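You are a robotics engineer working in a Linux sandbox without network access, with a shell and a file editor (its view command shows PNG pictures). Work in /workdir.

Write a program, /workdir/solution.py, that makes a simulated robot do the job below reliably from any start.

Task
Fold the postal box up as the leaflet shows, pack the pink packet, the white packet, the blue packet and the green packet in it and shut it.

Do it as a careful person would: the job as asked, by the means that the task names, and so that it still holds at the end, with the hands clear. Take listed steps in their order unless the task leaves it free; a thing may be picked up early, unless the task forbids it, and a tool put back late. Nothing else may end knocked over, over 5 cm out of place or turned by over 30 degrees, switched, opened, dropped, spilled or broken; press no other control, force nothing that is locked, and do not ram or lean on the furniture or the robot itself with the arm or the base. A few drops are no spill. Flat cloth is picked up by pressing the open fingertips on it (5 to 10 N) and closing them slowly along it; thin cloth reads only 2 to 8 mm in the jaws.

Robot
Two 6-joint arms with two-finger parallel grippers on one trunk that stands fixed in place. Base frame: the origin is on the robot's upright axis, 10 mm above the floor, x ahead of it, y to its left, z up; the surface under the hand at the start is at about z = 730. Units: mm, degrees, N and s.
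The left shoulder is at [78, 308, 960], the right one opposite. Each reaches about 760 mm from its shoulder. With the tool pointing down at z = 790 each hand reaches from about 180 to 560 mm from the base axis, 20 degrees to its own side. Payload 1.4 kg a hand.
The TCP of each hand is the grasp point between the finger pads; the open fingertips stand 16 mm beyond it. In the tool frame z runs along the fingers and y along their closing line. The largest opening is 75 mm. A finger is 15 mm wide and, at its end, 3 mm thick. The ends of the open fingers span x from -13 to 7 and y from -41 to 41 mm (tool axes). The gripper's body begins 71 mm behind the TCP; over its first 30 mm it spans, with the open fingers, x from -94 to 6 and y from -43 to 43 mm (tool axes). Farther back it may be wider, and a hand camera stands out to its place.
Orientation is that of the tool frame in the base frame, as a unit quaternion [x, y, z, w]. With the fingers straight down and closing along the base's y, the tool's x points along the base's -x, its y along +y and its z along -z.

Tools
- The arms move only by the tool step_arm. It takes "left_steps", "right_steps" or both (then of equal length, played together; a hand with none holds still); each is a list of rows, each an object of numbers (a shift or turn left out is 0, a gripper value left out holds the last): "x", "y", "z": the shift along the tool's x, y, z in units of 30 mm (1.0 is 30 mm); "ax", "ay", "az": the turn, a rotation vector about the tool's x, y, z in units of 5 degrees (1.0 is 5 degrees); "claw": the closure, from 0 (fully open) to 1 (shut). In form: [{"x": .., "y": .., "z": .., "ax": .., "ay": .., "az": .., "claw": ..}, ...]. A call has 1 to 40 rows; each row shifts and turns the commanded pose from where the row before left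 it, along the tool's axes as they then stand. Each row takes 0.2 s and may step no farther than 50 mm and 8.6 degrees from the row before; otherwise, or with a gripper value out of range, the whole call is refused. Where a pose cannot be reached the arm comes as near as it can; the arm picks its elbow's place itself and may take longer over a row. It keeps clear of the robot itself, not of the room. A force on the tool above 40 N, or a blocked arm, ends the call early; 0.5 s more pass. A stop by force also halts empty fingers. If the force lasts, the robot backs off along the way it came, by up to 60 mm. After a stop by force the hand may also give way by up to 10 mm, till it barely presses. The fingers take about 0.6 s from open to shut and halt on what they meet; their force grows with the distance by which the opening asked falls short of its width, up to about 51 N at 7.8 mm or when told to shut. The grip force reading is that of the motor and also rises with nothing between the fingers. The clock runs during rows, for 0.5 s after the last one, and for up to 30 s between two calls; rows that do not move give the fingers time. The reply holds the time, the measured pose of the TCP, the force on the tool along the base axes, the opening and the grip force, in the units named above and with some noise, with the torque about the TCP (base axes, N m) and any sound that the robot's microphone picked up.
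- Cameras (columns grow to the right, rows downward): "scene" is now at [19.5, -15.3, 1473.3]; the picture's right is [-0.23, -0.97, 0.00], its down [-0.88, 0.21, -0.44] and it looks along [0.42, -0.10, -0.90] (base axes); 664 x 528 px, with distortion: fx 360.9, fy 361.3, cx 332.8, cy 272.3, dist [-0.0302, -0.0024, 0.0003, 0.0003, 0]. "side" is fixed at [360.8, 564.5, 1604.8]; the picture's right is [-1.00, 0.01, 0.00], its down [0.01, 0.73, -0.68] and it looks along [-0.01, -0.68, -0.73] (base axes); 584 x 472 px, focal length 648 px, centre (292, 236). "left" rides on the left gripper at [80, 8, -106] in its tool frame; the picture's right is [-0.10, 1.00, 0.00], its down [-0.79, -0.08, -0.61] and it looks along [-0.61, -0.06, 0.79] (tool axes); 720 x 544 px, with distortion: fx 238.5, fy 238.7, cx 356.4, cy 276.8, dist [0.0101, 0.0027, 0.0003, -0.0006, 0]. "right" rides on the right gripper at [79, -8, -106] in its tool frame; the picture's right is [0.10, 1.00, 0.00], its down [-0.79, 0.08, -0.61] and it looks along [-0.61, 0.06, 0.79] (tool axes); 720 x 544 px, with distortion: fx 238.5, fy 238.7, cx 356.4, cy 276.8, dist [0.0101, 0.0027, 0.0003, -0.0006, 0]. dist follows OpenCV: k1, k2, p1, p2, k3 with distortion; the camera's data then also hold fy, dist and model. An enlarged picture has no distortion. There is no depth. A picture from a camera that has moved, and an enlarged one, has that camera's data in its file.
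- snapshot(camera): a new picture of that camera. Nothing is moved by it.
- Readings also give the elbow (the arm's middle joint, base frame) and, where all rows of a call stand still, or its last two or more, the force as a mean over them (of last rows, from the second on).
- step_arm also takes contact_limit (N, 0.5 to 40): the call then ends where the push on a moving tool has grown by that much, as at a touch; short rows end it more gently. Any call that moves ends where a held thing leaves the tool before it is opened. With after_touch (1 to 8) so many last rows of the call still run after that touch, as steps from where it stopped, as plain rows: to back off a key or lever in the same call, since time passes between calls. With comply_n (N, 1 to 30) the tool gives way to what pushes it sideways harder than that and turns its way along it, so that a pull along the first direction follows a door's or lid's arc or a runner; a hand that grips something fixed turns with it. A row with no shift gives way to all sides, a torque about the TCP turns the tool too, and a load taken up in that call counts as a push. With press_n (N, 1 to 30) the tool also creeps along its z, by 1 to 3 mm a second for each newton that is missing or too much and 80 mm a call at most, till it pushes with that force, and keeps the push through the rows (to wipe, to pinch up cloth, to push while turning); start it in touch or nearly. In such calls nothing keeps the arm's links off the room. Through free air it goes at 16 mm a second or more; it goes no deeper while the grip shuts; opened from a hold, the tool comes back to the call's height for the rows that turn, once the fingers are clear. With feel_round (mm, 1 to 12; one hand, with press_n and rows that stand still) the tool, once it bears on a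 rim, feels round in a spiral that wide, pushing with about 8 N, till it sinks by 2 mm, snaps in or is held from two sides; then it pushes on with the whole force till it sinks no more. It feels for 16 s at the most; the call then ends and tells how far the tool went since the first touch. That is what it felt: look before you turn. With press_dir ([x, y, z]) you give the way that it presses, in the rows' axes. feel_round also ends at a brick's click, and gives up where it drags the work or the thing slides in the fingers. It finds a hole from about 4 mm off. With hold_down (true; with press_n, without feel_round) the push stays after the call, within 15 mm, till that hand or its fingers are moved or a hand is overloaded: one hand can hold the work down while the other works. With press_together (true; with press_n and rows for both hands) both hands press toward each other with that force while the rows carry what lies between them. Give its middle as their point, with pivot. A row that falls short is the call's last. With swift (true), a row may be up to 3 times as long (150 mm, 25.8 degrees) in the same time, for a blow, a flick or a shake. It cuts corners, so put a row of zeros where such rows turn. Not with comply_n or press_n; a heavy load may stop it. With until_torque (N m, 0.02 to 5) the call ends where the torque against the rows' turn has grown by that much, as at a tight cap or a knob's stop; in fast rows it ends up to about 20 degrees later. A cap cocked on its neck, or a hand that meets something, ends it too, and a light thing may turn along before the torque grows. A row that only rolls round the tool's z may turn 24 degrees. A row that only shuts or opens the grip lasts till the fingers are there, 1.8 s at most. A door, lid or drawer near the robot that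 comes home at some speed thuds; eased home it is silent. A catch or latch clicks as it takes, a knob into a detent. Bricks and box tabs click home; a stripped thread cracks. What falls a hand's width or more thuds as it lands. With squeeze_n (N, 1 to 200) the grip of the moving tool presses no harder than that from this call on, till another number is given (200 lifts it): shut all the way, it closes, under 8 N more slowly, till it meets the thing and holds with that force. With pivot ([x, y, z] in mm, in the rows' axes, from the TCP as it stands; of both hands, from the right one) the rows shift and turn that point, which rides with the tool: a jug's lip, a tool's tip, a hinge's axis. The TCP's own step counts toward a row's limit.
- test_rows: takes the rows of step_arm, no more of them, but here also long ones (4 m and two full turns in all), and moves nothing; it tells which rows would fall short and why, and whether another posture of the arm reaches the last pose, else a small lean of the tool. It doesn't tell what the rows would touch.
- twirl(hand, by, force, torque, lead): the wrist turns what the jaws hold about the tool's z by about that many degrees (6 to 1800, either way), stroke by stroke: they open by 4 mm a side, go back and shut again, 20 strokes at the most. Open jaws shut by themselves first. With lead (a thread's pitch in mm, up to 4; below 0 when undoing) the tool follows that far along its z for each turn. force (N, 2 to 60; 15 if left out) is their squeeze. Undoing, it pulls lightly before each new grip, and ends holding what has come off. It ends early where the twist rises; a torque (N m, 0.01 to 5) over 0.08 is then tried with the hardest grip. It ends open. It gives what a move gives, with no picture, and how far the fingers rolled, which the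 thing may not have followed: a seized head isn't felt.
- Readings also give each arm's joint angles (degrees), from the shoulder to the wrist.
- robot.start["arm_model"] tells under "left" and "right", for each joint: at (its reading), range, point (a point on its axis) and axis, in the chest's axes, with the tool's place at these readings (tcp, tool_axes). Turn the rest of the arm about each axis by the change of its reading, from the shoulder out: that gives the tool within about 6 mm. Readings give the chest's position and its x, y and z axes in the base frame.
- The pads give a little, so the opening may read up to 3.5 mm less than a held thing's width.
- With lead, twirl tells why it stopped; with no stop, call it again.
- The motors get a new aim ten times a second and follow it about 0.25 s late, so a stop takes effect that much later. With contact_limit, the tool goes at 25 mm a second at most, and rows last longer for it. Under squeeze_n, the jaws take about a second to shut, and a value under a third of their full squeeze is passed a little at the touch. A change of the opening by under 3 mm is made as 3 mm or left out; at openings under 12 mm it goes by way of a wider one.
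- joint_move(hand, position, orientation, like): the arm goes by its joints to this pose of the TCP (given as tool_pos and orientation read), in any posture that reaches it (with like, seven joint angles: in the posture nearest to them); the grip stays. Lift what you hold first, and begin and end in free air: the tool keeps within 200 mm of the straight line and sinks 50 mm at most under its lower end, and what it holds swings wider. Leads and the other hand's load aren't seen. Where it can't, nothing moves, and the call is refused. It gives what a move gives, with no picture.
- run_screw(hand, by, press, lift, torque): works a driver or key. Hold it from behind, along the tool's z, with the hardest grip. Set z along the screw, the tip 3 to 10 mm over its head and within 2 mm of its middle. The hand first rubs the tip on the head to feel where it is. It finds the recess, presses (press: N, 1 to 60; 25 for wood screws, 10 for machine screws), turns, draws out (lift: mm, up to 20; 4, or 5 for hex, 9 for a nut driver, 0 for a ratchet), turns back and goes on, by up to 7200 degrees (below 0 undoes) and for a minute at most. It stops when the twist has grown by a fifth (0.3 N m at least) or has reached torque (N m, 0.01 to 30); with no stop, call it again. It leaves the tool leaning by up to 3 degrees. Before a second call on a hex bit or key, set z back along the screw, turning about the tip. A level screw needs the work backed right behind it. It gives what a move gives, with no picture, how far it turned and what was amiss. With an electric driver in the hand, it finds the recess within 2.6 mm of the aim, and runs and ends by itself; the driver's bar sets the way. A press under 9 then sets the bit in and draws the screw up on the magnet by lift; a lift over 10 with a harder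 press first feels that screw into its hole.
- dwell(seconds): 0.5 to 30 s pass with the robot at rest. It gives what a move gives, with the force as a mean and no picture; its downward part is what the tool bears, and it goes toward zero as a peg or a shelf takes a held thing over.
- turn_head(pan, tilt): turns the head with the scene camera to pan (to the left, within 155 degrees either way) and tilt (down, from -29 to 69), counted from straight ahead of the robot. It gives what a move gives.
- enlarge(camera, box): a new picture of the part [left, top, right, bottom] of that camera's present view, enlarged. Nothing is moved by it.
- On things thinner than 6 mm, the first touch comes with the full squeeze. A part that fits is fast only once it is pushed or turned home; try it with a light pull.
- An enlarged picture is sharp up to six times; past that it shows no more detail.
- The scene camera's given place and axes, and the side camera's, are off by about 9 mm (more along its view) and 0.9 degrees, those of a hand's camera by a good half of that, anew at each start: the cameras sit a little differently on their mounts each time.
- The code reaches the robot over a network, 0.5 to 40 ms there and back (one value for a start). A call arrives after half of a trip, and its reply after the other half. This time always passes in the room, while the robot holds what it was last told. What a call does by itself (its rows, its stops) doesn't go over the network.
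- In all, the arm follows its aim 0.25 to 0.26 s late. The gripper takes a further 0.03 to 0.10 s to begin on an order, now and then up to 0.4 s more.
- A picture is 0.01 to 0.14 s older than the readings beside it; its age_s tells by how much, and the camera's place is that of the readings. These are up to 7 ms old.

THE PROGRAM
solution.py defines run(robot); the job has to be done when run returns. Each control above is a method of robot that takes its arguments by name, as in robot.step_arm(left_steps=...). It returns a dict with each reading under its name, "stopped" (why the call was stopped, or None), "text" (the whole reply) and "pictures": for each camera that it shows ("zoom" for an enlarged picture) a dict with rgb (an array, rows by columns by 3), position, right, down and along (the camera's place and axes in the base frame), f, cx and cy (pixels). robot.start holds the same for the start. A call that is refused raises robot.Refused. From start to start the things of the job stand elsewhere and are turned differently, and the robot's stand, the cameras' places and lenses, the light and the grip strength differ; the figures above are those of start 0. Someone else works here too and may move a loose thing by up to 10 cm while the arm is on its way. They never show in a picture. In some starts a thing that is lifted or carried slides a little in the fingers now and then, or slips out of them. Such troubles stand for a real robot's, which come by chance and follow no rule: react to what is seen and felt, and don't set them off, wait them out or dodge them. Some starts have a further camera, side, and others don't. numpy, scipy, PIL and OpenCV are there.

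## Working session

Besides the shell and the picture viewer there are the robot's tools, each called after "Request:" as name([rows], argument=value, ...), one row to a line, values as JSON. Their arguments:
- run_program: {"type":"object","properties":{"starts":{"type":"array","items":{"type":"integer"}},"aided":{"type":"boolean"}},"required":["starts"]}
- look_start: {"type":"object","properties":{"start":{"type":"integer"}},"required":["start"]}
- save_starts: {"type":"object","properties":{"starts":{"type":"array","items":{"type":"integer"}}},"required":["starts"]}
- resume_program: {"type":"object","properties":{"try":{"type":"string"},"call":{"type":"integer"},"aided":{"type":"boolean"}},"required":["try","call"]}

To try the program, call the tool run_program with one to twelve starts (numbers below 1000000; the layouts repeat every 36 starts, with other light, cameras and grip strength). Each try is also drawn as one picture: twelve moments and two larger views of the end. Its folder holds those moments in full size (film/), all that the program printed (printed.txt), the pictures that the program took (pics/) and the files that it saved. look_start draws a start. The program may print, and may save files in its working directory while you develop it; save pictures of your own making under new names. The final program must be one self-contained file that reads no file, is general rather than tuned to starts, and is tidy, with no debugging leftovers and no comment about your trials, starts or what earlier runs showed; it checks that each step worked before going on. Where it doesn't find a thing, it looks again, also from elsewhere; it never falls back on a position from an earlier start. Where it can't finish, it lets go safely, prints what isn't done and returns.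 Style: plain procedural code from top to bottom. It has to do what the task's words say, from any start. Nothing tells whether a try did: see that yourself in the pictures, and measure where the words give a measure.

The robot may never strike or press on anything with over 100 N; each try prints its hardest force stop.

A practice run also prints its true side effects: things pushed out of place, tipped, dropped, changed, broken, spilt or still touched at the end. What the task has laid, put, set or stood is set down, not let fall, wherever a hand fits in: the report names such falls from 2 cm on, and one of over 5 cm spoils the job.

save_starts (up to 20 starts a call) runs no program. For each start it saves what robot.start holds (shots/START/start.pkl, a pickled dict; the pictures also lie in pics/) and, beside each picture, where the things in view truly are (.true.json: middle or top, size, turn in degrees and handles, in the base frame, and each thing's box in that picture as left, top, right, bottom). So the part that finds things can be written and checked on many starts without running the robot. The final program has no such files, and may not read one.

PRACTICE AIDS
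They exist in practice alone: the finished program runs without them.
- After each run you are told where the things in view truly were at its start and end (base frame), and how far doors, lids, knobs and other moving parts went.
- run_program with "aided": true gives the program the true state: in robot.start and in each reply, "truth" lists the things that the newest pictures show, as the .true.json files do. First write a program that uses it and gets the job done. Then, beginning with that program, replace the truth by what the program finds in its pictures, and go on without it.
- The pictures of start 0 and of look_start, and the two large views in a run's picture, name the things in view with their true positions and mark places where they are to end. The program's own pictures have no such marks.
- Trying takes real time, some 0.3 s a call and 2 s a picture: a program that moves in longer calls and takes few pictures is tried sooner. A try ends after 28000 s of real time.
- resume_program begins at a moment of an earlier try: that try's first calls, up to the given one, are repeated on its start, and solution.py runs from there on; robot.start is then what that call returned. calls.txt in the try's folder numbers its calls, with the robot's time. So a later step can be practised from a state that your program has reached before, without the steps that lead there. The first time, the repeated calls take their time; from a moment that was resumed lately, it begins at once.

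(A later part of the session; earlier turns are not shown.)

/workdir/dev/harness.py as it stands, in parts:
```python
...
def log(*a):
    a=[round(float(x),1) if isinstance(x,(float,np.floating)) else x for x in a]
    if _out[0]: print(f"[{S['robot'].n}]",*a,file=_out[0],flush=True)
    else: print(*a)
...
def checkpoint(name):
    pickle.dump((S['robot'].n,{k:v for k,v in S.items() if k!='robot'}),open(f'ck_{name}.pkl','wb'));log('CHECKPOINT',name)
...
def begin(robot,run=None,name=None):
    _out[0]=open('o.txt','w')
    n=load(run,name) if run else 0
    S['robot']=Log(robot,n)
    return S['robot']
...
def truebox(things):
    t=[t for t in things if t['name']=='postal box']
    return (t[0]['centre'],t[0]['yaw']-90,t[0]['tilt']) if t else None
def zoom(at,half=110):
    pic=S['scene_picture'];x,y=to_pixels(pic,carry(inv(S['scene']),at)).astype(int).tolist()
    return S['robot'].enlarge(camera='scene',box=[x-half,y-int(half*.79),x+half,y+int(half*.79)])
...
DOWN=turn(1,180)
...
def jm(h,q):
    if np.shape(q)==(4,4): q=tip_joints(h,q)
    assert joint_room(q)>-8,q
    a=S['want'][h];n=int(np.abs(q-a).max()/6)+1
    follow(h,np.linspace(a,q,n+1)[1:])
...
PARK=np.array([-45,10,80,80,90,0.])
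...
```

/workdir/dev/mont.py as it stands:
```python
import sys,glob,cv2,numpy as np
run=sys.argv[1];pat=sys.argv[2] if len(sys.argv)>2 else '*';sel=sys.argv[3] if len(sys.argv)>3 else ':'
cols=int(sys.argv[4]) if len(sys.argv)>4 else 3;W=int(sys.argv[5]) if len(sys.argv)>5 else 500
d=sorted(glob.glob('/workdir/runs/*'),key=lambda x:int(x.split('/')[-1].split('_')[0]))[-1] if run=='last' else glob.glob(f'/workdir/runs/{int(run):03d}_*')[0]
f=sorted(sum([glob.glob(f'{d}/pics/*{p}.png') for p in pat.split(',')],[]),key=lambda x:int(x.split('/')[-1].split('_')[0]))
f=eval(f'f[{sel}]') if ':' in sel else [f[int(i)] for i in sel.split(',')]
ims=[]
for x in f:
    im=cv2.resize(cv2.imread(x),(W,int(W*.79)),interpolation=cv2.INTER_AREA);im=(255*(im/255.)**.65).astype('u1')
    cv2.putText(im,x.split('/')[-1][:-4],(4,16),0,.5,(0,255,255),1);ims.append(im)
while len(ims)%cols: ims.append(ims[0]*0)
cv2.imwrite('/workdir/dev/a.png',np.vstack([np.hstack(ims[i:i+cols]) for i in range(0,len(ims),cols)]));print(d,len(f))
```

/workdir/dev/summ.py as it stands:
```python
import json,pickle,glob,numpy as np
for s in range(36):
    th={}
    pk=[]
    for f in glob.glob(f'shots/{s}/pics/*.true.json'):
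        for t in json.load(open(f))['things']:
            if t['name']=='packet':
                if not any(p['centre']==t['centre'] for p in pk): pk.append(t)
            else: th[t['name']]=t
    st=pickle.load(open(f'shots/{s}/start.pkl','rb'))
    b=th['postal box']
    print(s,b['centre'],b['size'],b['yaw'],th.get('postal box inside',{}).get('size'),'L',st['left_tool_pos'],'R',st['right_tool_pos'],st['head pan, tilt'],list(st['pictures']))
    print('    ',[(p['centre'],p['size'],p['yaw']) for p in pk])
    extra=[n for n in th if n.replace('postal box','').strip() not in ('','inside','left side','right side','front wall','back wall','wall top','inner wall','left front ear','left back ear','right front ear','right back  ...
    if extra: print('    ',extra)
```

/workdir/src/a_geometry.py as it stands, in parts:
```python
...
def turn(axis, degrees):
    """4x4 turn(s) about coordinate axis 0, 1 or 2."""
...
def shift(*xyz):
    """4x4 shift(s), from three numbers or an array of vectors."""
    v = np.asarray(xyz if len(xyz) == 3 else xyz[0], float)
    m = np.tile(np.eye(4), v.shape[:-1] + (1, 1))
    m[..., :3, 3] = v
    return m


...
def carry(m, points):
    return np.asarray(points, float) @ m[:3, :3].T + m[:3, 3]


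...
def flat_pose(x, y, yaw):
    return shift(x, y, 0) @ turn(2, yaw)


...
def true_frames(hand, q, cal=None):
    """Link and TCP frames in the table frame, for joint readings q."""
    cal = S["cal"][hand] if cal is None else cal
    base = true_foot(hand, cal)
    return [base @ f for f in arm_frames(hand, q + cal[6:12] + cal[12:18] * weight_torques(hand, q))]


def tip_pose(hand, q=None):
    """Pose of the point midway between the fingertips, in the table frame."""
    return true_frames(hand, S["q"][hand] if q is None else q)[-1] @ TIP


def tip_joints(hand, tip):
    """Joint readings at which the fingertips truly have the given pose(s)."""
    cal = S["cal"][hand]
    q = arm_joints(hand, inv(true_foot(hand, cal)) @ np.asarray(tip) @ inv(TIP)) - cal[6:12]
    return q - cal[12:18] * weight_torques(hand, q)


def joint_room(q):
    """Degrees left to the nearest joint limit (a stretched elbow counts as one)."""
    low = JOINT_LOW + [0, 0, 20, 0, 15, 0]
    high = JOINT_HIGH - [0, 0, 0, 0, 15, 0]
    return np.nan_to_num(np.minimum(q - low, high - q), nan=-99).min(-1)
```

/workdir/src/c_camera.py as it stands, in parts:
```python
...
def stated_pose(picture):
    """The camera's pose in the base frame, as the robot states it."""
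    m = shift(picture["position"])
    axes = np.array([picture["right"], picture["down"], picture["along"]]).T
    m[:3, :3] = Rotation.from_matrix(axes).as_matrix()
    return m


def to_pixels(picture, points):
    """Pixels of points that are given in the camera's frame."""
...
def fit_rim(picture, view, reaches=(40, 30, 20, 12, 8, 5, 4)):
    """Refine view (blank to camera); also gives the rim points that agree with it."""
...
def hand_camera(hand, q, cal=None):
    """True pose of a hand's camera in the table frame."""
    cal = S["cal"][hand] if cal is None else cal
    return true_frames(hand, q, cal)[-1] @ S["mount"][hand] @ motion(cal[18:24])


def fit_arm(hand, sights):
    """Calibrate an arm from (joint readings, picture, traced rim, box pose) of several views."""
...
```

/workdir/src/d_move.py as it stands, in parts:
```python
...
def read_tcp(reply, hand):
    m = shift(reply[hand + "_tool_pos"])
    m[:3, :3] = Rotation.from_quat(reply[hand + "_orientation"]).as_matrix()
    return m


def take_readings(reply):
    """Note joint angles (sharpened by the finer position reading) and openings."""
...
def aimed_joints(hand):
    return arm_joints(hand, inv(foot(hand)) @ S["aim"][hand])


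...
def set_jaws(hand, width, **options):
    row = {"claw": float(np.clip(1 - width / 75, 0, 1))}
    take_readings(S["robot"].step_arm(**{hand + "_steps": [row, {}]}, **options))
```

View /workdir/start0/pics/000_side.png

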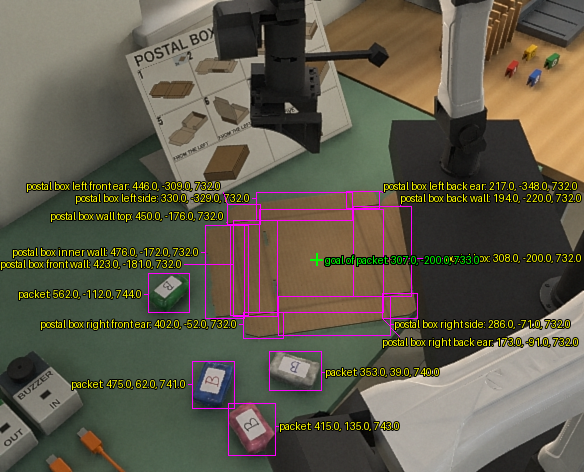

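View /workdir/dev/m0.png

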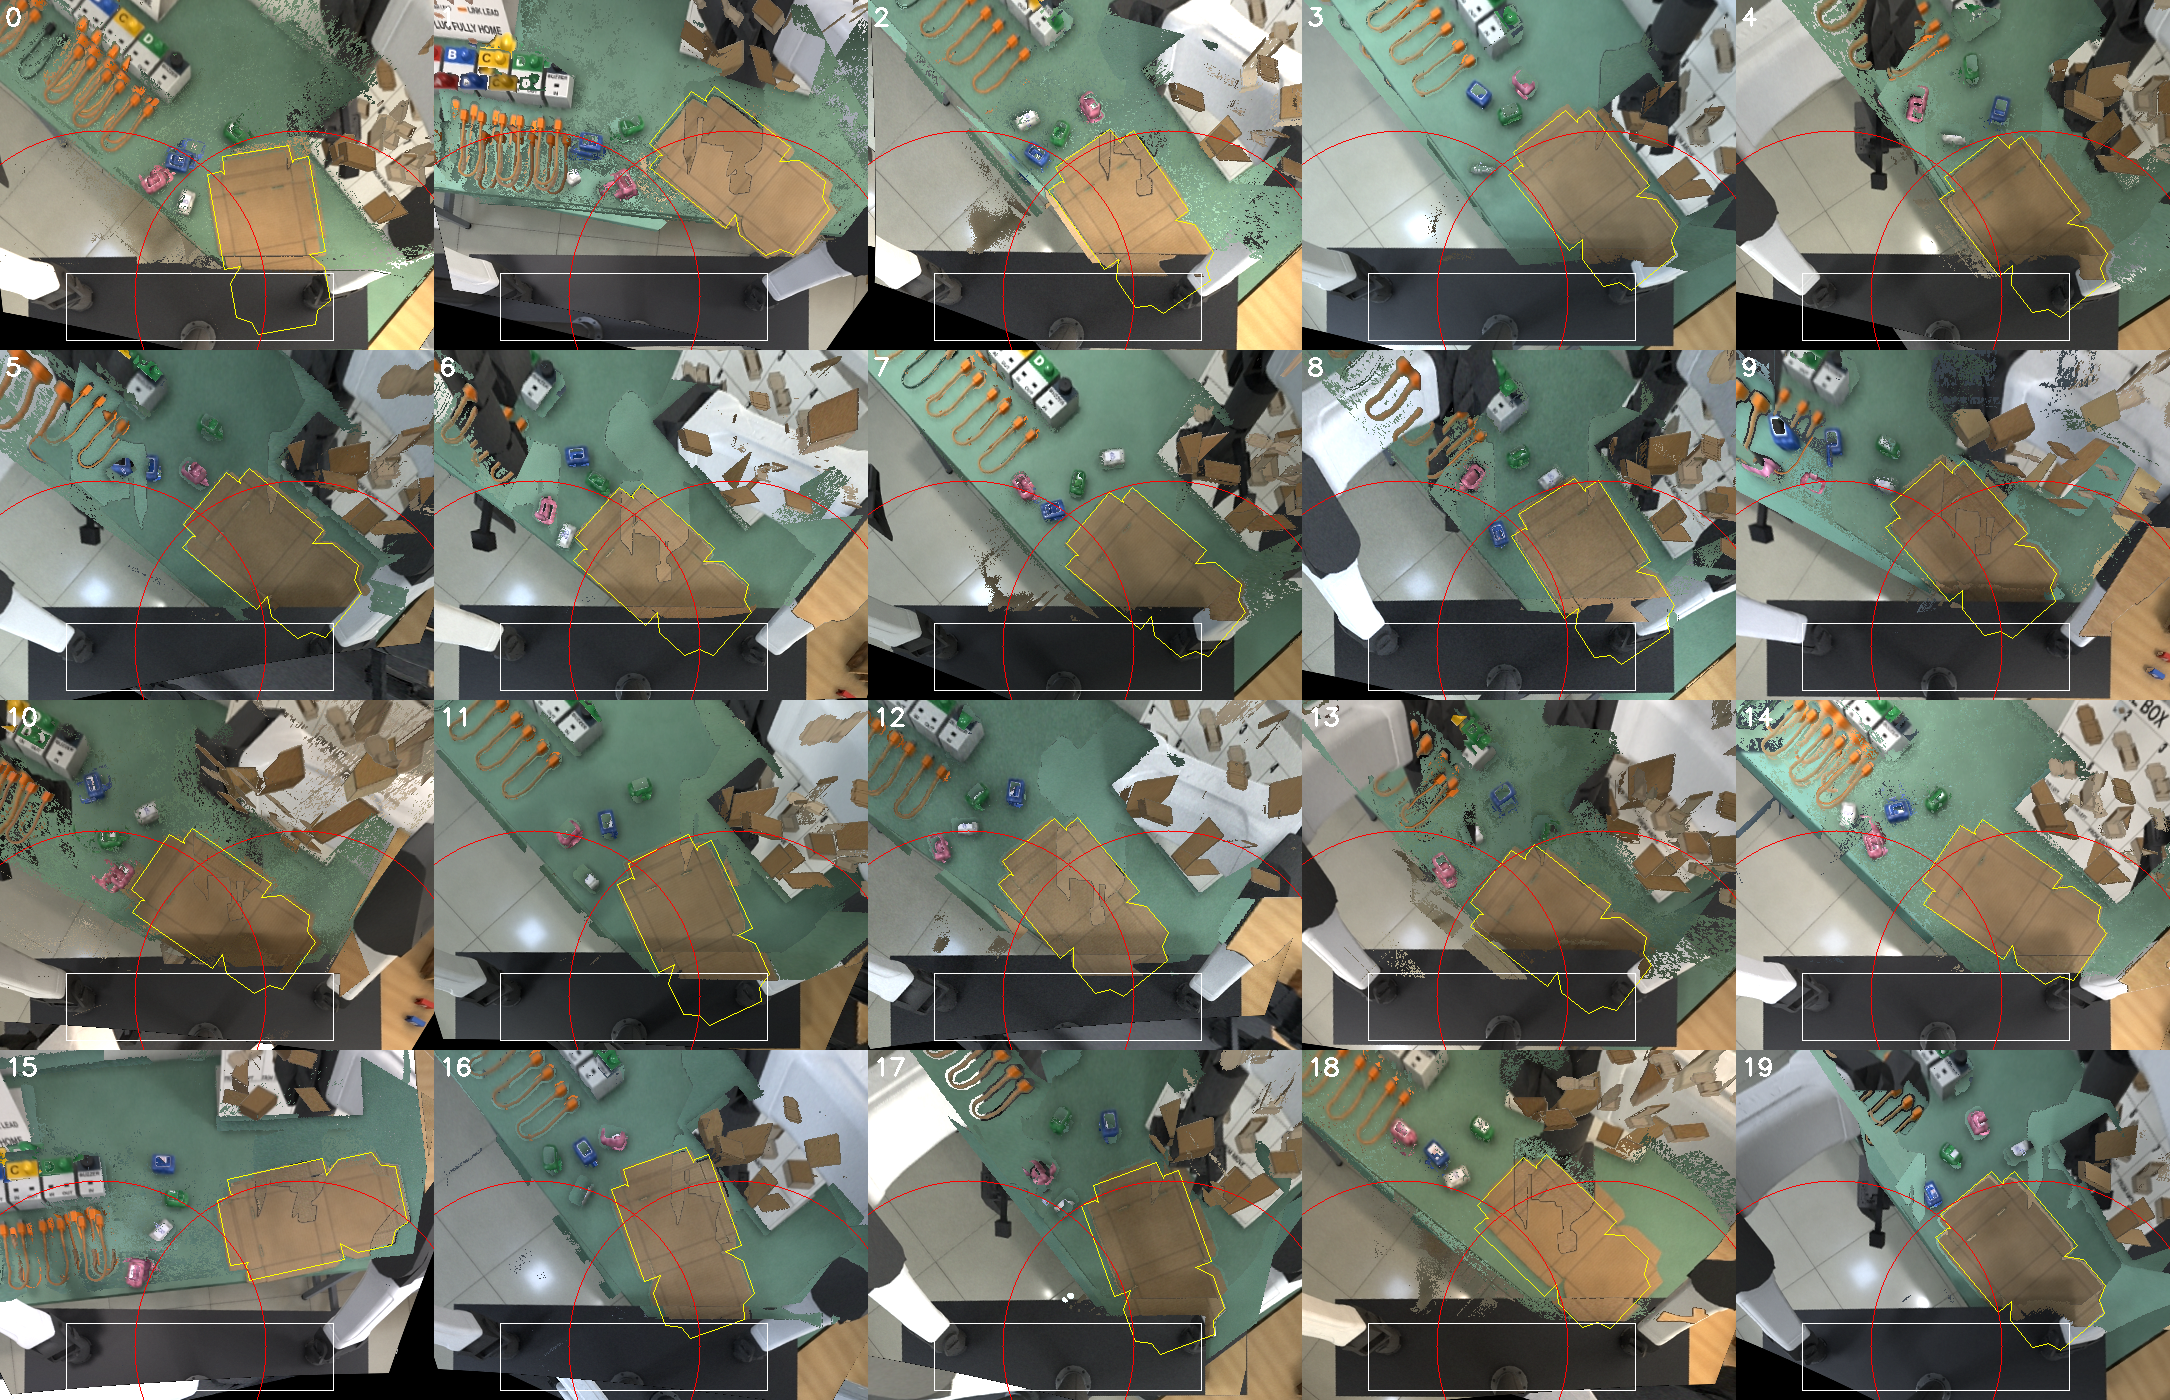

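View /workdir/dev/a.png

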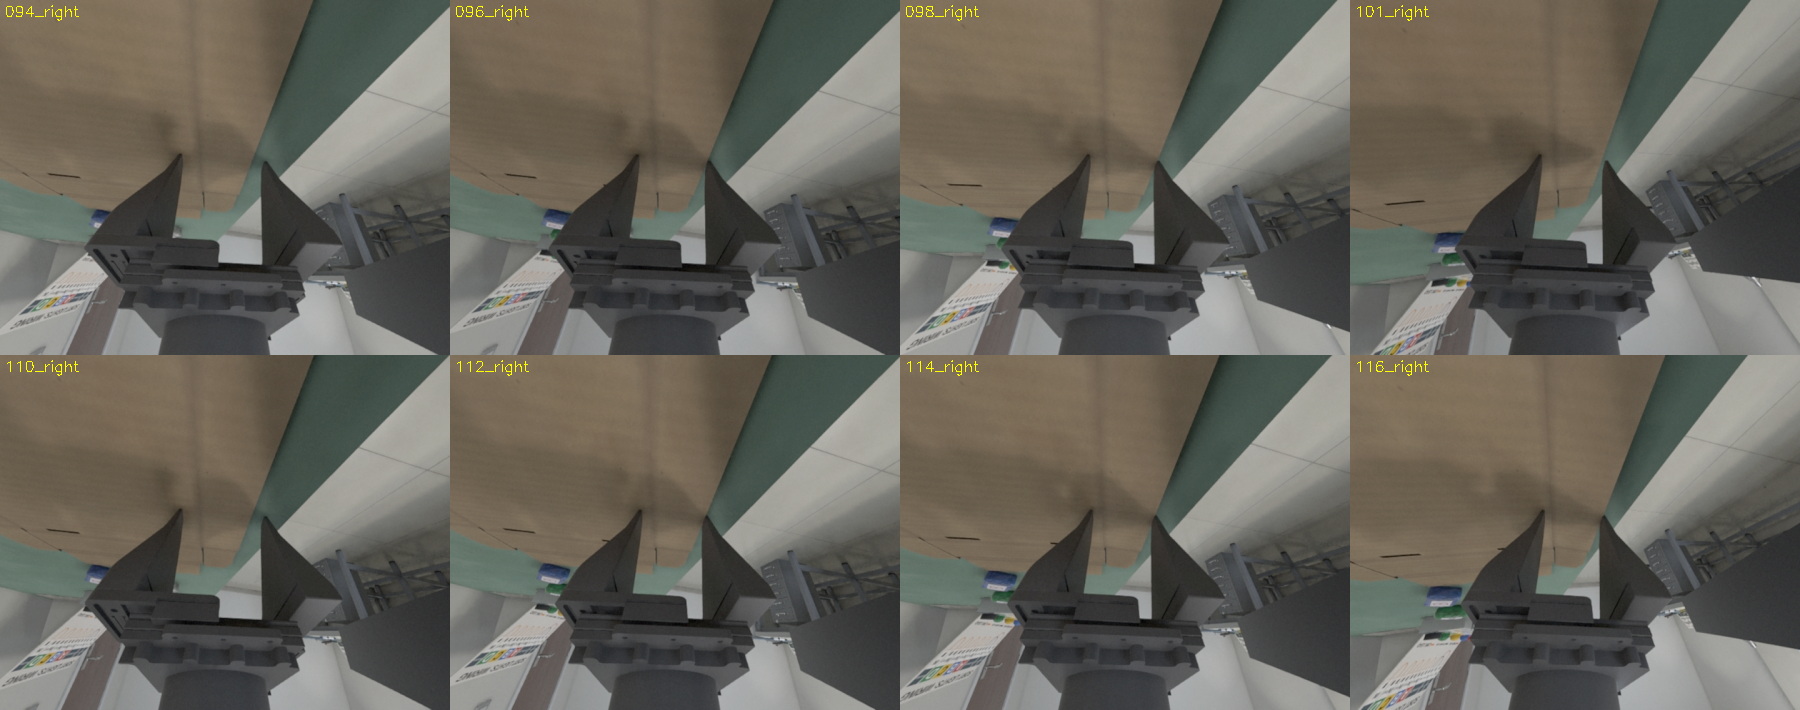

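```bash
cd /workdir && ls runs/003_start20/pics runs/004_start20/pics runs/005_start20/pics | grep png | tr '\n' ' '; cat runs/011_start25/printed.txt | tail -20; tail -30 runs/011_start25/o.txt; python3 dev/summ.py | head -40
```

```text
000_left.png 000_right.png 000_scene.png 000_side.png 000_left.png 000_right.png 000_scene.png 000_side.png 034_scene.png 035_scene.png 036_zoom.png 037_zoom.png 038_zoom.png 039_zoom.png 040_zoom.png 041_zoom.png [87] down right tip [ 28.3 129.1   4.3] want [ 29.7 121.5   0.9] dq [ 0.9 -0.6  0.1  0.8  0.   0.8] F [-1.1  0.3  1.8] 74.6 0.1
[88] press right tip [ 24.8 130.8  -0.2] want [ 29.7 121.5   0.9] dq [ 0.6  0.  -0.   1.3 -1.2  1.1] F [-1.9 -1.  18.6] 74.4 0.0
[89]  ([396.0, 1.0, 736.0], 62.0, 0) {}
[90] closed right tip [ 23.5 131.7  -0. ] want [ 29.7 126.2   1.4] dq [ 0.3 -0.1  0.3  1.2 -0.6  0.7] F [ 1.5 -3.  15.1] 57.3 3.1
[91]  ([393.0, 3.0, 736.0], 62.0, 0) {}
[92] up right tip [ 23.6 129.3   1.6] want [ 29.8 127.7   4.7] dq [1.2 0.1 0.4 0.8 2.8 0.6] F [ 0.1  1.2 17.5] 55.6 7.0
[93]  ([393.0, 3.0, 736.0], 62.0, 0) {'right side': 4.3}
[94] up right tip [ 23.4 129.8   5.3] want [ 29.8 128.7   8.1] dq [ 1.2 -0.2  0.5  0.9  3.2  0.4] F [-4.   1.3 20.5] 52.4 9.7
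[95]  ([393.0, 3.0, 736.0], 62.0, 0) {'right side': 13.0}
[97] after ([393.0, 3.0, 736.0], 62.0, 0) {}
[98] TEST 35 10 20 [-0.  1. -0.]
[100]  right tip [ 26.2 129.7  10. ] want [ 29.8 121.5   7.9] dq [ 1.1 -0.8  0.4  1.   0.4  0.8] F [ 0.9 -0.9  2.2] 75.0 0.0
[101] down right tip [ 27.  129.7   4.8] want [ 29.7 121.5   0.9] dq [ 1.1 -1.   0.3  1.3  0.3  0.7] F [-1.6 -0.6  3.2] 75.0 0.0
[102] TEXT right hand out of reach, approached as far as the arm can: row 3 (row 3: the arm would meet the robot's body; short by 10.0 mm and 2.0 degrees)
[102] STOPPED None
[102] press right tip [ 22.  131.7   0.2] want [ 22.  131.7   0.2] dq [0. 0. 0. 0. 0. 0.] F [-1.5 -1.7 18.4] 75.0 0.1
[103]  ([393.0, 3.0, 736.0], 62.0, 0) {}
[104] TEXT right hand out of reach, approached as far as the arm can: row 1 (row 1: the arm would meet the robot's body; short by 41.0 mm and 7.0 degrees)
[104] STOPPED None
[104] closed right tip [ 21.9 131.7   0.2] want [ 21.9 131.7   0.2] dq [0. 0. 0. 0. 0. 0.] F [-1.8 -2.1 17.7] 75.0 0.1
[105]  ([393.0, 3.0, 736.0], 62.0, 0) {}
[106] TEXT right hand out of reach, approached as far as the arm can: row 1 (row 1: the arm would meet the robot's body; short by 40.0 mm and 7.0 degrees)
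[106] STOPPED None
[106] up right tip [ 21.9 129.7   0.1] want [ 21.9 129.7   0.1] dq [0. 0. 0. 0. 0. 0.] F [-1.7 -1.  17.8] 60.7 3.8
[107]  ([391.0, 5.0, 736.0], 63.0, 0) {}
[108] TEXT right hand out of reach, approached as far as the arm can: row 1 (row 1: the arm would meet the robot's body; short by 37.0 mm and 7.0 degrees)
[108] STOPPED None
[108] up right tip [ 21.9 130.5   0.3] want [ 21.9 130.5   0.3] dq [0. 0. 0. 0. 0. 0.] F [-1.3 -1.4 17.1] 58.8 5.9
[109]  ([391.0, 5.0, 736.0], 63.0, 0) {}
[111] after ([379.0, -15.0, 736.0], 65.0, 0) {}
0 [308.0, -200.0, 732.0] [213.0, 183.0, 3.0] 100.0 [186.0, 146.0] L [286.0, 424.5, 1000.1] R [320.0, -230.5, 992.6] [-13.2, 64.2] ['scene', 'right', 'left', 'side']
     [([415.0, 135.0, 743.0], [70.0, 44.0, 26.0], -58.0), ([353.0, 39.0, 740.0], [72.0, 42.0, 19.0], -20.0), ([475.0, 62.0, 741.0], [66.0, 46.0, 21.0], -103.0), ([562.0, -112.0, 744.0], [68.0, 42.0, 28.0], 51.0)]
1 [476.0, -260.0, 750.0] [213.0, 183.0, 3.0] 141.0 [186.0, 146.0] L [278.2, 437.1, 1009.3] R [298.0, -144.1, 1015.9] [-11.4, 58.7] ['scene', 'right', 'left', 'side']
     [([399.0, 42.0, 761.0], [70.0, 44.0, 26.0], 30.0), ([424.0, 184.0, 758.0], [72.0, 42.0, 19.0], 123.0), ([516.0, 144.0, 759.0], [66.0, 46.0, 21.0], 81.0), ([565.0, 23.0, 762.0], [68.0, 42.0, 28.0], 109.0)]
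     ['link lead', 'postal box right lid wing']
2 [347.0, -154.0, 744.0] [213.0, 183.0, 3.0] 125.0 [186.0, 146.0] L [343.2, 501.7, 954.0] R [308.0, -126.1, 953.9] [-21.9, 63.7] ['scene', 'right', 'left', 'side']
     [([621.0, -57.0, 755.0], [70.0, 44.0, 26.0], 31.0), ([583.0, 131.0, 752.0], [72.0, 42.0, 19.0], 118.0), ([474.0, 100.0, 753.0], [66.0, 46.0, 21.0], 55.0), ([536.0, 34.0, 756.0], [68.0, 42.0, 28.0], -24.0)]
     ['postal box lid']
3 [407.0, -233.0, 750.0] [213.0, 183.0, 3.0] 129.0 [186.0, 146.0] L [282.6, 432.4, 999.2] R [322.5, -226.7, 1008.8] [-16.5, 65.4] ['scene', 'right', 'left', 'side']
     [([664.0, -62.0, 762.0], [70.0, 44.0, 26.0], 45.0), ([428.0, 60.0, 758.0], [72.0, 42.0, 19.0], -97.0), ([631.0, 66.0, 759.0], [66.0, 46.0, 21.0], 52.0), ([574.0, -23.0, 763.0], [68.0, 42.0, 28.0], -71.0)]
     ['postal box lid', 'postal box right lid wing']
4 [329.0, -224.0, 747.0] [213.0, 183.0, 3.0] 128.0 [186.0, 146.0] L [317.8, 96.6, 958.2] R [320.1, -231.0, 985.9] [-14.7, 59.0] ['scene', 'right', 'left', 'side']
     [([633.0, 78.0, 759.0], [70.0, 44.0, 26.0], -13.0), ([530.0, -27.0, 755.0], [72.0, 42.0, 19.0], -97.0), ([600.0, -155.0, 756.0], [66.0, 46.0, 21.0], 167.0), ([720.0, -71.0, 760.0], [68.0, 42.0, 28.0], 6.0)]
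5 [381.0, -161.0, 745.0] [213.0, 183.0, 3.0] 140.0 [186.0, 146.0] L [300.1, 150.9, 994.2] R [352.2, -179.9, 954.2] [10.2, 52.8] ['scene', 'right', 'left', 'side']
     [([570.0, 20.0, 756.0], [70.0, 44.0, 26.0], -130.0), ([583.0, 258.0, 753.0], [72.0, 42.0, 19.0], -56.0), ([585.0, 146.0, 754.0], [66.0, 46.0, 21.0], -4.0), ([702.0, -26.0, 757.0], [68.0, 42.0, 28.0], -122.0)]
     ['postal box lid']
6 [334.0, -33.0, 738.0] [213.0, 183.0, 3.0] 138.0 [186.0, 146.0] L [274.6, 189.9, 1016.3] R [268.6, -39.6, 947.7] [6.5, 61.1] ['scene', 'right', 'left', 'side']
     [([469.0, 264.0, 750.0], [70.0, 44.0, 26.0], -15.0), ([389.0, 200.0, 746.0], [72.0, 42.0, 19.0], -23.0), ([624.0, 167.0, 747.0], [66.0, 46.0, 21.0], -82.0), ([547.0, 107.0, 751.0], [68.0, 42.0, 28.0], -123.0)]
     ['postal box lid']
7 [323.0, -207.0, 751.0] [213.0, 183.0, 3.0] 140.0 [186.0, 146.0] L [287.0, 419.4, 958.0] R [361.0, -287.1, 960.4] [-23.6, 64.6] ['scene', 'right', 'left', 'side']
     [([535.0, 127.0, 762.0], [70.0, 44.0, 26.0], -148.0), ([624.0, -134.0, 759.0], [72.0, 42.0, 19.0], -82.0), ([468.0, 40.0, 760.0], [66.0, 46.0, 21.0], 106.0), ([547.0, -32.0, 763.0], [68.0, 42.0, 28.0], 170.0)]
     ['postal box left lid wing', 'postal box lid', 'postal box leaflet']
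8 [350.0, -239.0, 738.0] [213.0, 183.0, 3.0] 123.0 [186.0, 146.0] L [325.7, 70.7, 949.6] R [329.3, -216.5, 992.7] [-15.0, 61.4] ['scene', 'right', 'left', 'side']
     [([563.0, 90.0, 749.0], [70.0, 44.0, 26.0], -38.0), ([549.0, -143.0, 746.0], [72.0, 42.0, 19.0], -55.0), ([385.0, 14.0, 747.0], [66.0, 46.0, 21.0], -159.0), ([615.0, -47.0, 750.0], [68.0, 42.0, 28.0], -60.0)]
9 [406.0, -64.0, 738.0] [213.0, 183.0, 3.0] 131.0 [186.0, 146.0] L [297.1, 261.6, 986.4] R [268.1, -50.2, 986.2] [3.1, 60.8] ['scene', 'right', 'left', 'side']
     [([562.0, 372.0, 749.0], [70.0, 44.0, 26.0], 66.0), ([530.0, 161.0, 746.0], [72.0, 42.0, 19.0], -115.0), ([645.0, 309.0, 747.0], [66.0, 46.0, 21.0], -176.0), ([632.0, 150.0, 750.0], [68.0, 42.0, 28.0], -120.0)]
     ['postal box right lid wing', 'postal box lid', 'postal box left lid wing']
10 [354.0, -9.0, 739.0] [213.0, 183.0, 3.0] 145.0 [186.0, 146.0] L [324.6, 289.5, 989.1] R [269.1, -41.5, 949.7] [-5.7, 58.5] ['scene', 'right', 'left', 'side']
     [([422.0, 232.0, 751.0], [70.0, 44.0, 26.0], -37.0), ([603.0, 156.0, 747.0], [72.0, 42.0, 19.0], -66.0), ([684.0, 311.0, 748.0], [66.0, 46.0, 21.0], 16.0), ([526.0, 267.0, 752.0], [68.0, 42.0, 28.0], 94.0)]
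     ['postal box lid', 'postal box right lid wing', 'postal box left lid wing']
11 [329.0, -155.0, 737.0] [213.0, 183.0, 3.0] 115.0 [186.0, 146.0] L [271.2, 455.7, 966.6] R [296.9, -150.5, 1010.5] [-2.5, 63.0] ['scene', 'right', 'left', 'side']
     [([539.0, 179.0, 749.0], [70.0, 44.0, 26.0], 133.0), ([406.0, 126.0, 745.0], [72.0, 42.0, 19.0], -132.0), ([569.0, 66.0, 746.0], [66.0, 46.0, 21.0], -167.0), ([672.0, -32.0, 750.0], [68.0, 42.0, 28.0], 108.0)]
     ['postal box lid']
12 [384.0, -5.0, 733.0] [213.0, 183.0, 3.0] 130.0 [186.0, 146.0] L [253.0, 592.1, 943.6] R [270.8, -41.6, 943.1] [4.9, 58.3] ['scene', 'right', 'left', 'side']
     [([499.0, 366.0, 745.0], [70.0, 44.0, 26.0], 20.0), ([560.0, 291.0, 741.0], [72.0, 42.0, 19.0], 94.0), ([660.0, 144.0, 742.0], [66.0, 46.0, 21.0], -8.0), ([648.0, 254.0, 746.0], [68.0, 42.0, 28.0], 132.0)]
     ['postal box lid', 'postal box right lid wing', 'postal box left lid wing', 'postal box lid flap']
13 [302.0, -118.0, 737.0] [213.0, 183.0, 3.0] 142.0 [186.0, 146.0] L [315.4, 106.9, 948.9] R [307.0, -126.2, 1000.3] [-11.5, 63.9] ['scene', 'right', 'left', 'side']
     [([433.0, 180.0, 749.0], [70.0, 44.0, 26.0], -145.0), ([535.0, 95.0, 745.0], [72.0, 42.0, 19.0], -155.0), ([638.0, 7.0, 746.0], [66.0, 46.0, 21.0], 125.0), ([565.0, -122.0, 750.0], [68.0, 42.0, 28.0], -13.0)]
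14 [380.0, -173.0, 734.0] [213.0, 183.0, 3.0] 145.0 [186.0, 146.0] L [252.0, 477.3, 966.6] R [271.7, -446.6, 977.6] [3.0, 64.0] ['scene', 'right', 'left', 'side']
     [([517.0, 187.0, 746.0], [70.0, 44.0, 26.0], -162.0), ([606.0, 260.0, 742.0], [72.0, 42.0, 19.0], 172.0), ([618.0, 116.0, 743.0], [66.0, 46.0, 21.0], -74.0), ([652.0, -1.0, 747.0], [68.0, 42.0, 28.0], -48.0)]
```

```bash
cd /workdir && python3 dev/mont.py 5 zoom : 3 660; cat shots/25/pics/000_scene.true.json | head -c 5000
```

```text
/workdir/runs/005_start20 6
{"time_s": 0.0, "things": [{"name": "postal box", "centre": [399.0, -1.0, 736.0], "size": [213.0, 183.0, 3.0], "yaw": 151.0, "tilt": 0, "foot_top_z": [735.0, 738.0], "box": [287, 248, 384, 340]}, {"name": "packet", "centre": [579.0, 335.0, 748.0], "size": [70.0, 44.0, 26.0], "yaw": -2.0, "tilt": 0, "foot_top_z": [735.0, 761.0], "box": [216, 222, 236, 244]}, {"name": "postal box inside", "top": [398.0, -2.0, 738.0], "size": [186.0, 146.0], "yaw": 151.0}, {"name": "packet", "centre": [517.0, 255.0, 744.0], "size": [72.0, 42.0, 19.0], "yaw": 3.0, "tilt": 0, "foot_top_z": [735.0, 754.0], "box": [240, 239, 258, 263]}, {"name": "packet", "centre": [587.0, 162.0, 745.0], "size": [66.0, 46.0, 21.0], "yaw": -153.0, "tilt": 0, "foot_top_z": [735.0, 756.0], "box": [273, 220, 294, 243]}, {"name": "packet", "centre": [694.0, 255.0, 749.0], "size": [68.0, 42.0, 28.0], "yaw": -61.0, "tilt": 0, "foot_top_z": [735.0, 763.0], "box": [246, 195, 270, 214]}, {"name": "postal box back wall", "centre": [344.0, -103.0, 736.0], "moves": "turns", "axis": [-0.88, 0.48, 0.0], "pivot": [355.0, -81.0, 736.0], "now": -0.0, "shut_open": [90.0, 0.0], "box": [348, 274, 392, 349]}, {"name": "postal box right back ear", "centre": [229.0, -40.0, 736.0], "handles": [[223.0, -60.0, 736.0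]], "moves": "turns", "axis": [-0.88, 0.48, 0.0], "pivot": [241.0, -16.0, 736.0], "now": 0.0, "shut_open": [90.0, 0.0], "box": [338, 340, 367, 363]}, {"name": "postal box lid", "centre": [291.0, -200.0, 736.0], "moves": "turns", "axis": [-0.88, 0.48, 0.0], "pivot": [332.0, -124.0, 736.0], "now": 0.0, "shut_open": [90.0, 0.0], "box": [367, 284, 462, 371]}, {"name": "postal box right side", "centre": [284.0, 61.0, 736.0], "moves": "turns", "axis": [0.48, 0.88, 0.0], "pivot": [305.0, 50.0, 736.0], "now": 0.0, "shut_open": [90.0, 0.0], "box": [278, 307, 347, 356]}, {"name": "postal box right lid wing", "centre": [183.0, -145.0, 736.0], "handles": [[166.0, -148.0, 736.0]], "moves": "turns", "axis": [0.48, 0.88, 0.0], "pivot": [201.0, -151.0, 736.0], "now": 0.0, "shut_open": [90.0, 0.0], "box": [368, 349, 410, 371]}, {"name": "postal box left back ear", "centre": [459.0, -164.0, 736.0], "handles": [[440.0, -178.0, 736.0]], "moves": "turns", "axis": [-0.88, 0.48, 0.0], "pivot": [472.0, -141.0, 736.0], "now": 0.0, "shut_open": [90.0, 0.0], "box": [384, 270, 407, 281]}, {"name": "postal box left side", "centre": [514.0, -63.0, 736.0], "moves": "turns", "axis": [-0.48, -0.88, 0.0], "pivot": [493.0, -52.0, 736.0], "now": 0.0, "shut_open": [90.0, 0.0], "box": [328, 236, 386, 274]}, {"name": "postal box right front ear", "centre": [340.0, 165.0, 736.0], "handles": [[355.0, 183.0, 736.0]], "moves": "turns", "axis": [0.88, -0.48, 0.0], "pivot": [326.0, 139.0, 736.0], "now": -0.0, "shut_open": [90.0, 0.0], "box": [261, 298, 287, 321]}, {"name": "postal box left lid wing", "centre": [395.0, -260.0, 736.0], "handles": [[402.0, -276.0, 736.0]], "moves": "turns", "axis": [-0.48, -0.88, 0.0], "pivot": [381.0, -249.0, 736.0], "now": 0.0, "shut_open": [90.0, 0.0], "box": [403, 280, 459, 311]},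 {"name": "postal box front wall", "centre": [454.0, 101.0, 736.0], "moves": "turns", "axis": [0.88, -0.48, 0.0], "pivot": [443.0, 80.0, 736.0], "now": -0.0, "shut_open": [90.0, 0.0], "box": [271, 241, 327, 306]}]}
```

View /workdir/dev/a.png

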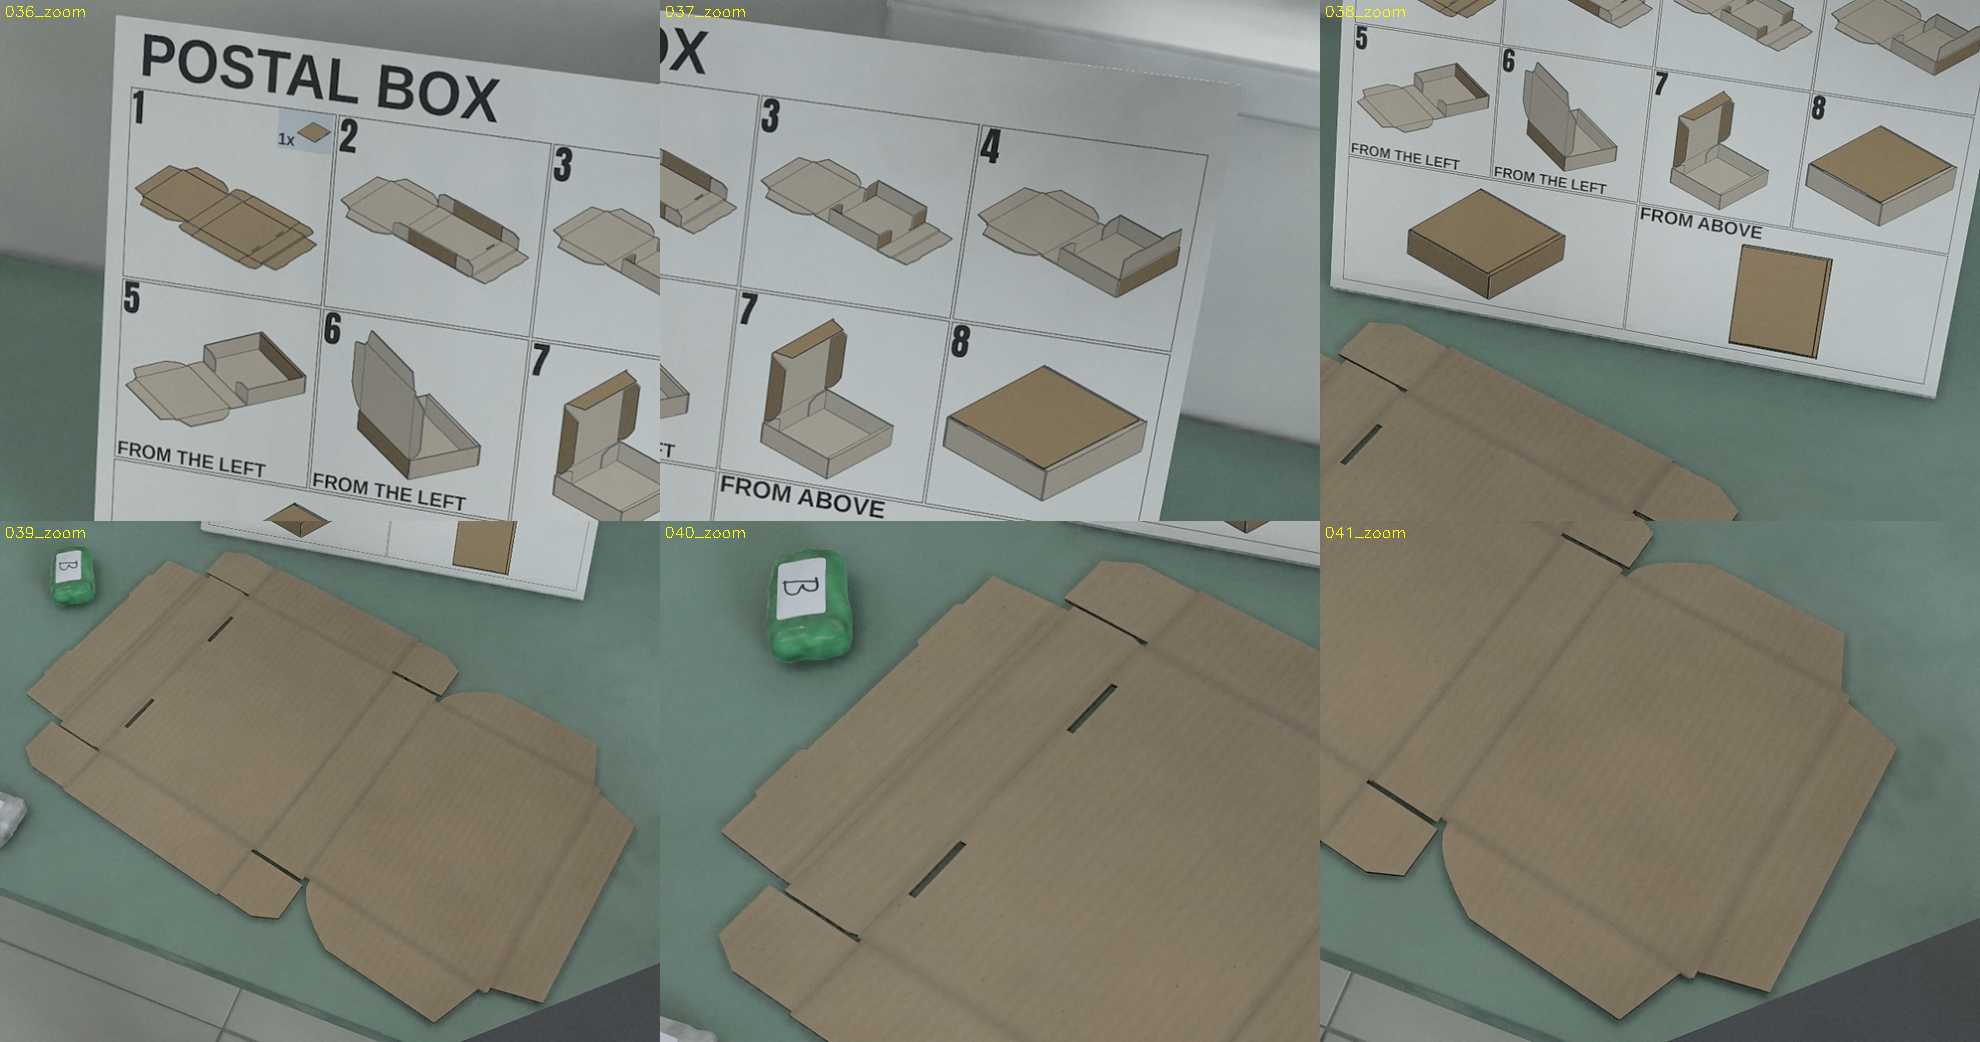

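```bash
cd /workdir && cat > solution.py <<'E'
exec(open('/workdir/dev/harness.py').read())
def run(robot):
    robot=begin(robot);r=robot.start
    S.update(q={},width={},aim={h:read_tcp(r,h) for h in SIDE},cal={h:CAL_MEAN.copy() for h in SIDE})
    take_readings(r);S['want']=dict(S['q'])
    S['mount']={h:inv(read_tcp(r,h))@stated_pose(r['pictures'][h]) for h in SIDE}
    c,yaw,_=truebox(r['truth']);S['table_z']=c[2]-1.5;S['box']=B=flat_pose(c[0],c[1],yaw)
    for h in SIDE: jm(h,PARK);set_jaws(h,0)
    robot.turn_head(pan=0,tilt=62)
    pic=S['scene_picture']=robot.snapshot(camera='scene')['pictures']['scene']
    view,tr=fit_rim(pic,inv(shift(0,0,-S['table_z'])@stated_pose(pic))@B);S['scene']=B@inv(view)
    pic=zoom(carry(B,[-80,0,0]),160)['pictures']['zoom']
    view,tr=fit_rim(pic,view,(6,4,3));S['scene']=B@inv(view)
    pic=S['side_picture']=robot.snapshot(camera='side')['pictures']['side']
    view,tr=fit_rim(pic,inv(shift(0,0,-S['table_z'])@stated_pose(pic))@B);S['side']=B@inv(view)
    rng=np.random.default_rng(2);c=B[:3,3];S['sights']={}
    for h in SIDE:
        s=SIDE[h];sights=S['sights'][h]=[]
        while len(sights)<14:
            az=np.degrees(np.arctan2(c[1]-300*s,c[0]-60))
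            R=turn(2,az)@turn(1,rng.uniform(-50,25))@turn(0,rng.uniform(-40,40))@turn(2,rng.uniform(-100,100))@DOWN
            d=carry(R,[-.3,0,.95])
            if d[2]>-.6: continue
            p=c+[rng.uniform(-120,120),rng.uniform(-150,150),0]-d*rng.uniform(180,280)-carry(R,[80,0,-122])
            q=tip_joints(h,shift(p)@R)
            if joint_room(q)<5 or p[2]<45 or p[0]<280 or true_frames(h,q)[3][0,3]<230: continue
            if tip_pose(h,np.linspace(aimed_joints(h),q,20))[:,2,3].min()<35: continue
            jm(h,q);take_readings(robot.dwell(seconds=.5))
            pic=robot.snapshot(camera=h)['pictures'][h]
            C=hand_camera(h,S['q'][h])
            view,tr=fit_rim(pic,inv(C)@B)
            sights.append((S['q'][h],pic,tr,B))
            t=tip_pose(h)
            log(h,len(tr[0]),(B@inv(view)@inv(C)@t)[:3,3]-t[:3,3],round(fit_arm(h,sights),3)*100,S['q'][h]-q)
        log(S['cal'][h].round(2).tolist())
        jm(h,PARK)
    checkpoint('cal')
    # pictures of the hand
    h='right'
    def sz(at,half):
        x,y=to_pixels(S['side_picture'],carry(inv(S['side']),at)).astype(int).tolist()
        robot.enlarge(camera='side',box=[x-half,y-int(half*.8),x+half,y+int(half*.8)])
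    for w in (0,75):
        set_jaws(h,w)
        for q in ([-20,15,100,35,90,0],[-20,15,100,35,90,90],[-20,15,100,35,90,-90],[-20,15,100,35,90,45],[-20,15,100,35,90,-45],[-40,25,90,65,90,0],[-40,25,90,65,90,90]):
            jm(h,np.array(q,float));take_readings(robot.dwell(seconds=.5))
            p=carry(tip_pose(h),[0,0,-80]);log(q,p)
            zoom(p,100);sz(p,110)
E
```

```text
(no output)
```

Request:
run_program(starts=[25], aided=true)

```text
start 25: the program crashed; ended at 160 s after 99 calls; force stops 0; side effects: none; picture: runs/012_start25/film.png
truly, at the start (base frame, mm): postal box middle [399.0, -1.0, 736.0], turned 151.0 degrees; packet middle [579.0, 335.0, 748.0], turned -2.0 degrees; postal box inside top [398.0, -2.0, 738.0], turned 151.0 degrees; packet middle [517.0, 255.0, 744.0], turned 3.0 degrees; packet middle [587.0, 162.0, 745.0], turned -153.0 degrees; packet middle [694.0, 255.0, 749.0], turned -61.0 degrees; postal box back wall middle [344.0, -103.0, 736.0], turned to -0.0 degrees (shut 90.0, open 0.0); postal box right back ear middle [229.0, -40.0, 736.0], turned to 0.0 degrees (shut 90.0, open 0.0); postal box lid middle [291.0, -200.0, 736.0], turned to 0.0 degrees (shut 90.0, open 0.0); postal box right side middle [284.0, 61.0, 736.0], turned to 0.0 degrees (shut 90.0, open 0.0); postal box right lid wing middle [183.0, -145.0, 736.0], turned to 0.0 degrees (shut 90.0, open 0.0); postal box left back ear middle [459.0, -164.0, 736.0], turned to 0.0 degrees (shut 90.0, open 0.0); postal box left side middle [514.0, -63.0, 736.0], turned to 0.0 degrees (shut 90.0, open 0.0); postal box right front ear middle [340.0, 165.0, 736.0], turned to -0.0 degrees (shut 90.0, open 0.0); postal box left lid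 wing middle [395.0, -260.0, 736.0], turned to 0.0 degrees (shut 90.0, open 0.0); postal box front wall middle [454.0, 101.0, 736.0], turned to -0.0 degrees (shut 90.0, open 0.0)
truly, at the end (base frame, mm): postal box middle [399.0, -1.0, 736.0], turned 151.0 degrees; packet middle [579.0, 335.0, 748.0], turned -2.0 degrees; postal box inside top [398.0, -2.0, 738.0], turned 151.0 degrees; packet middle [517.0, 255.0, 744.0], turned 3.0 degrees; packet middle [587.0, 162.0, 745.0], turned -153.0 degrees; packet middle [694.0, 255.0, 749.0], turned -61.0 degrees; postal box left lid wing middle [395.0, -260.0, 736.0], turned to 0.0 degrees (shut 90.0, open 0.0); postal box lid flap middle [240.0, -293.0, 736.0], turned to 0.0 degrees (shut 90.0, open 0.0); postal box left back ear middle [459.0, -164.0, 736.0], turned to 0.0 degrees (shut 90.0, open 0.0); postal box lid middle [291.0, -200.0, 736.0], turned to 0.0 degrees (shut 90.0, open 0.0); postal box back wall middle [344.0, -103.0, 736.0], turned to -0.0 degrees (shut 90.0, open 0.0); postal box leaflet middle [721.0, -131.0, 867.0], turned -140.0 degrees; postal box left side middle [514.0, -63.0, 736.0], turned to 0.0 degrees (shut 90.0, open 0.0); plywood divider middle [93.0, -647.0, 793.0], turned -127.0 degrees; postal box right lid wing middle [183.0, -145.0, 736.0], turned to 0.0 degrees (shut 90.0, open 0.0)
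truly, parts that move: postal box back wall turns from 90 (shut) to 0 (open) degrees: -0 at the start, -0 to -0 on the way, -0 at the end; postal box right back ear turns from 90 (shut) to 0 (open) degrees: 0 at the start, 0 to 0 on the way, 0 at the end; postal box lid turns from 90 (shut) to 0 (open) degrees: 0 at the start, 0 to 0 on the way, 0 at the end; postal box right side turns from 90 (shut) to 0 (open) degrees: 0 at the start, 0 to 0 on the way, 0 at the end; postal box right lid wing turns from 90 (shut) to 0 (open) degrees: 0 at the start, 0 to 0 on the way, 0 at the end; postal box left back ear turns from 90 (shut) to 0 (open) degrees: 0 at the start, 0 to 0 on the way, 0 at the end; postal box left side turns from 90 (shut) to 0 (open) degrees: 0 at the start, 0 to 0 on the way, 0 at the end; postal box right front ear turns from 90 (shut) to 0 (open) degrees: -0 at the start, -0 to -0 on the way, -0 at the end
Traceback (most recent call last):
  File "solution.py", line 48, in run
    zoom(p,100);sz(p,110)
                ~~^^^^^^^
  File "solution.py", line 42, in sz
    robot.enlarge(camera='side',box=[x-half,y-int(half*.8),x+half,y+int(half*.8)])
    ~~~~~~~~~~~~~^^^^^^^^^^^^^^^^^^^^^^^^^^^^^^^^^^^^^^^^^^^^^^^^^^^^^^^^^^^^^^^^^
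  File "<string>", line 18, in f
Refused: -116 is not a number from 0 to 472
```

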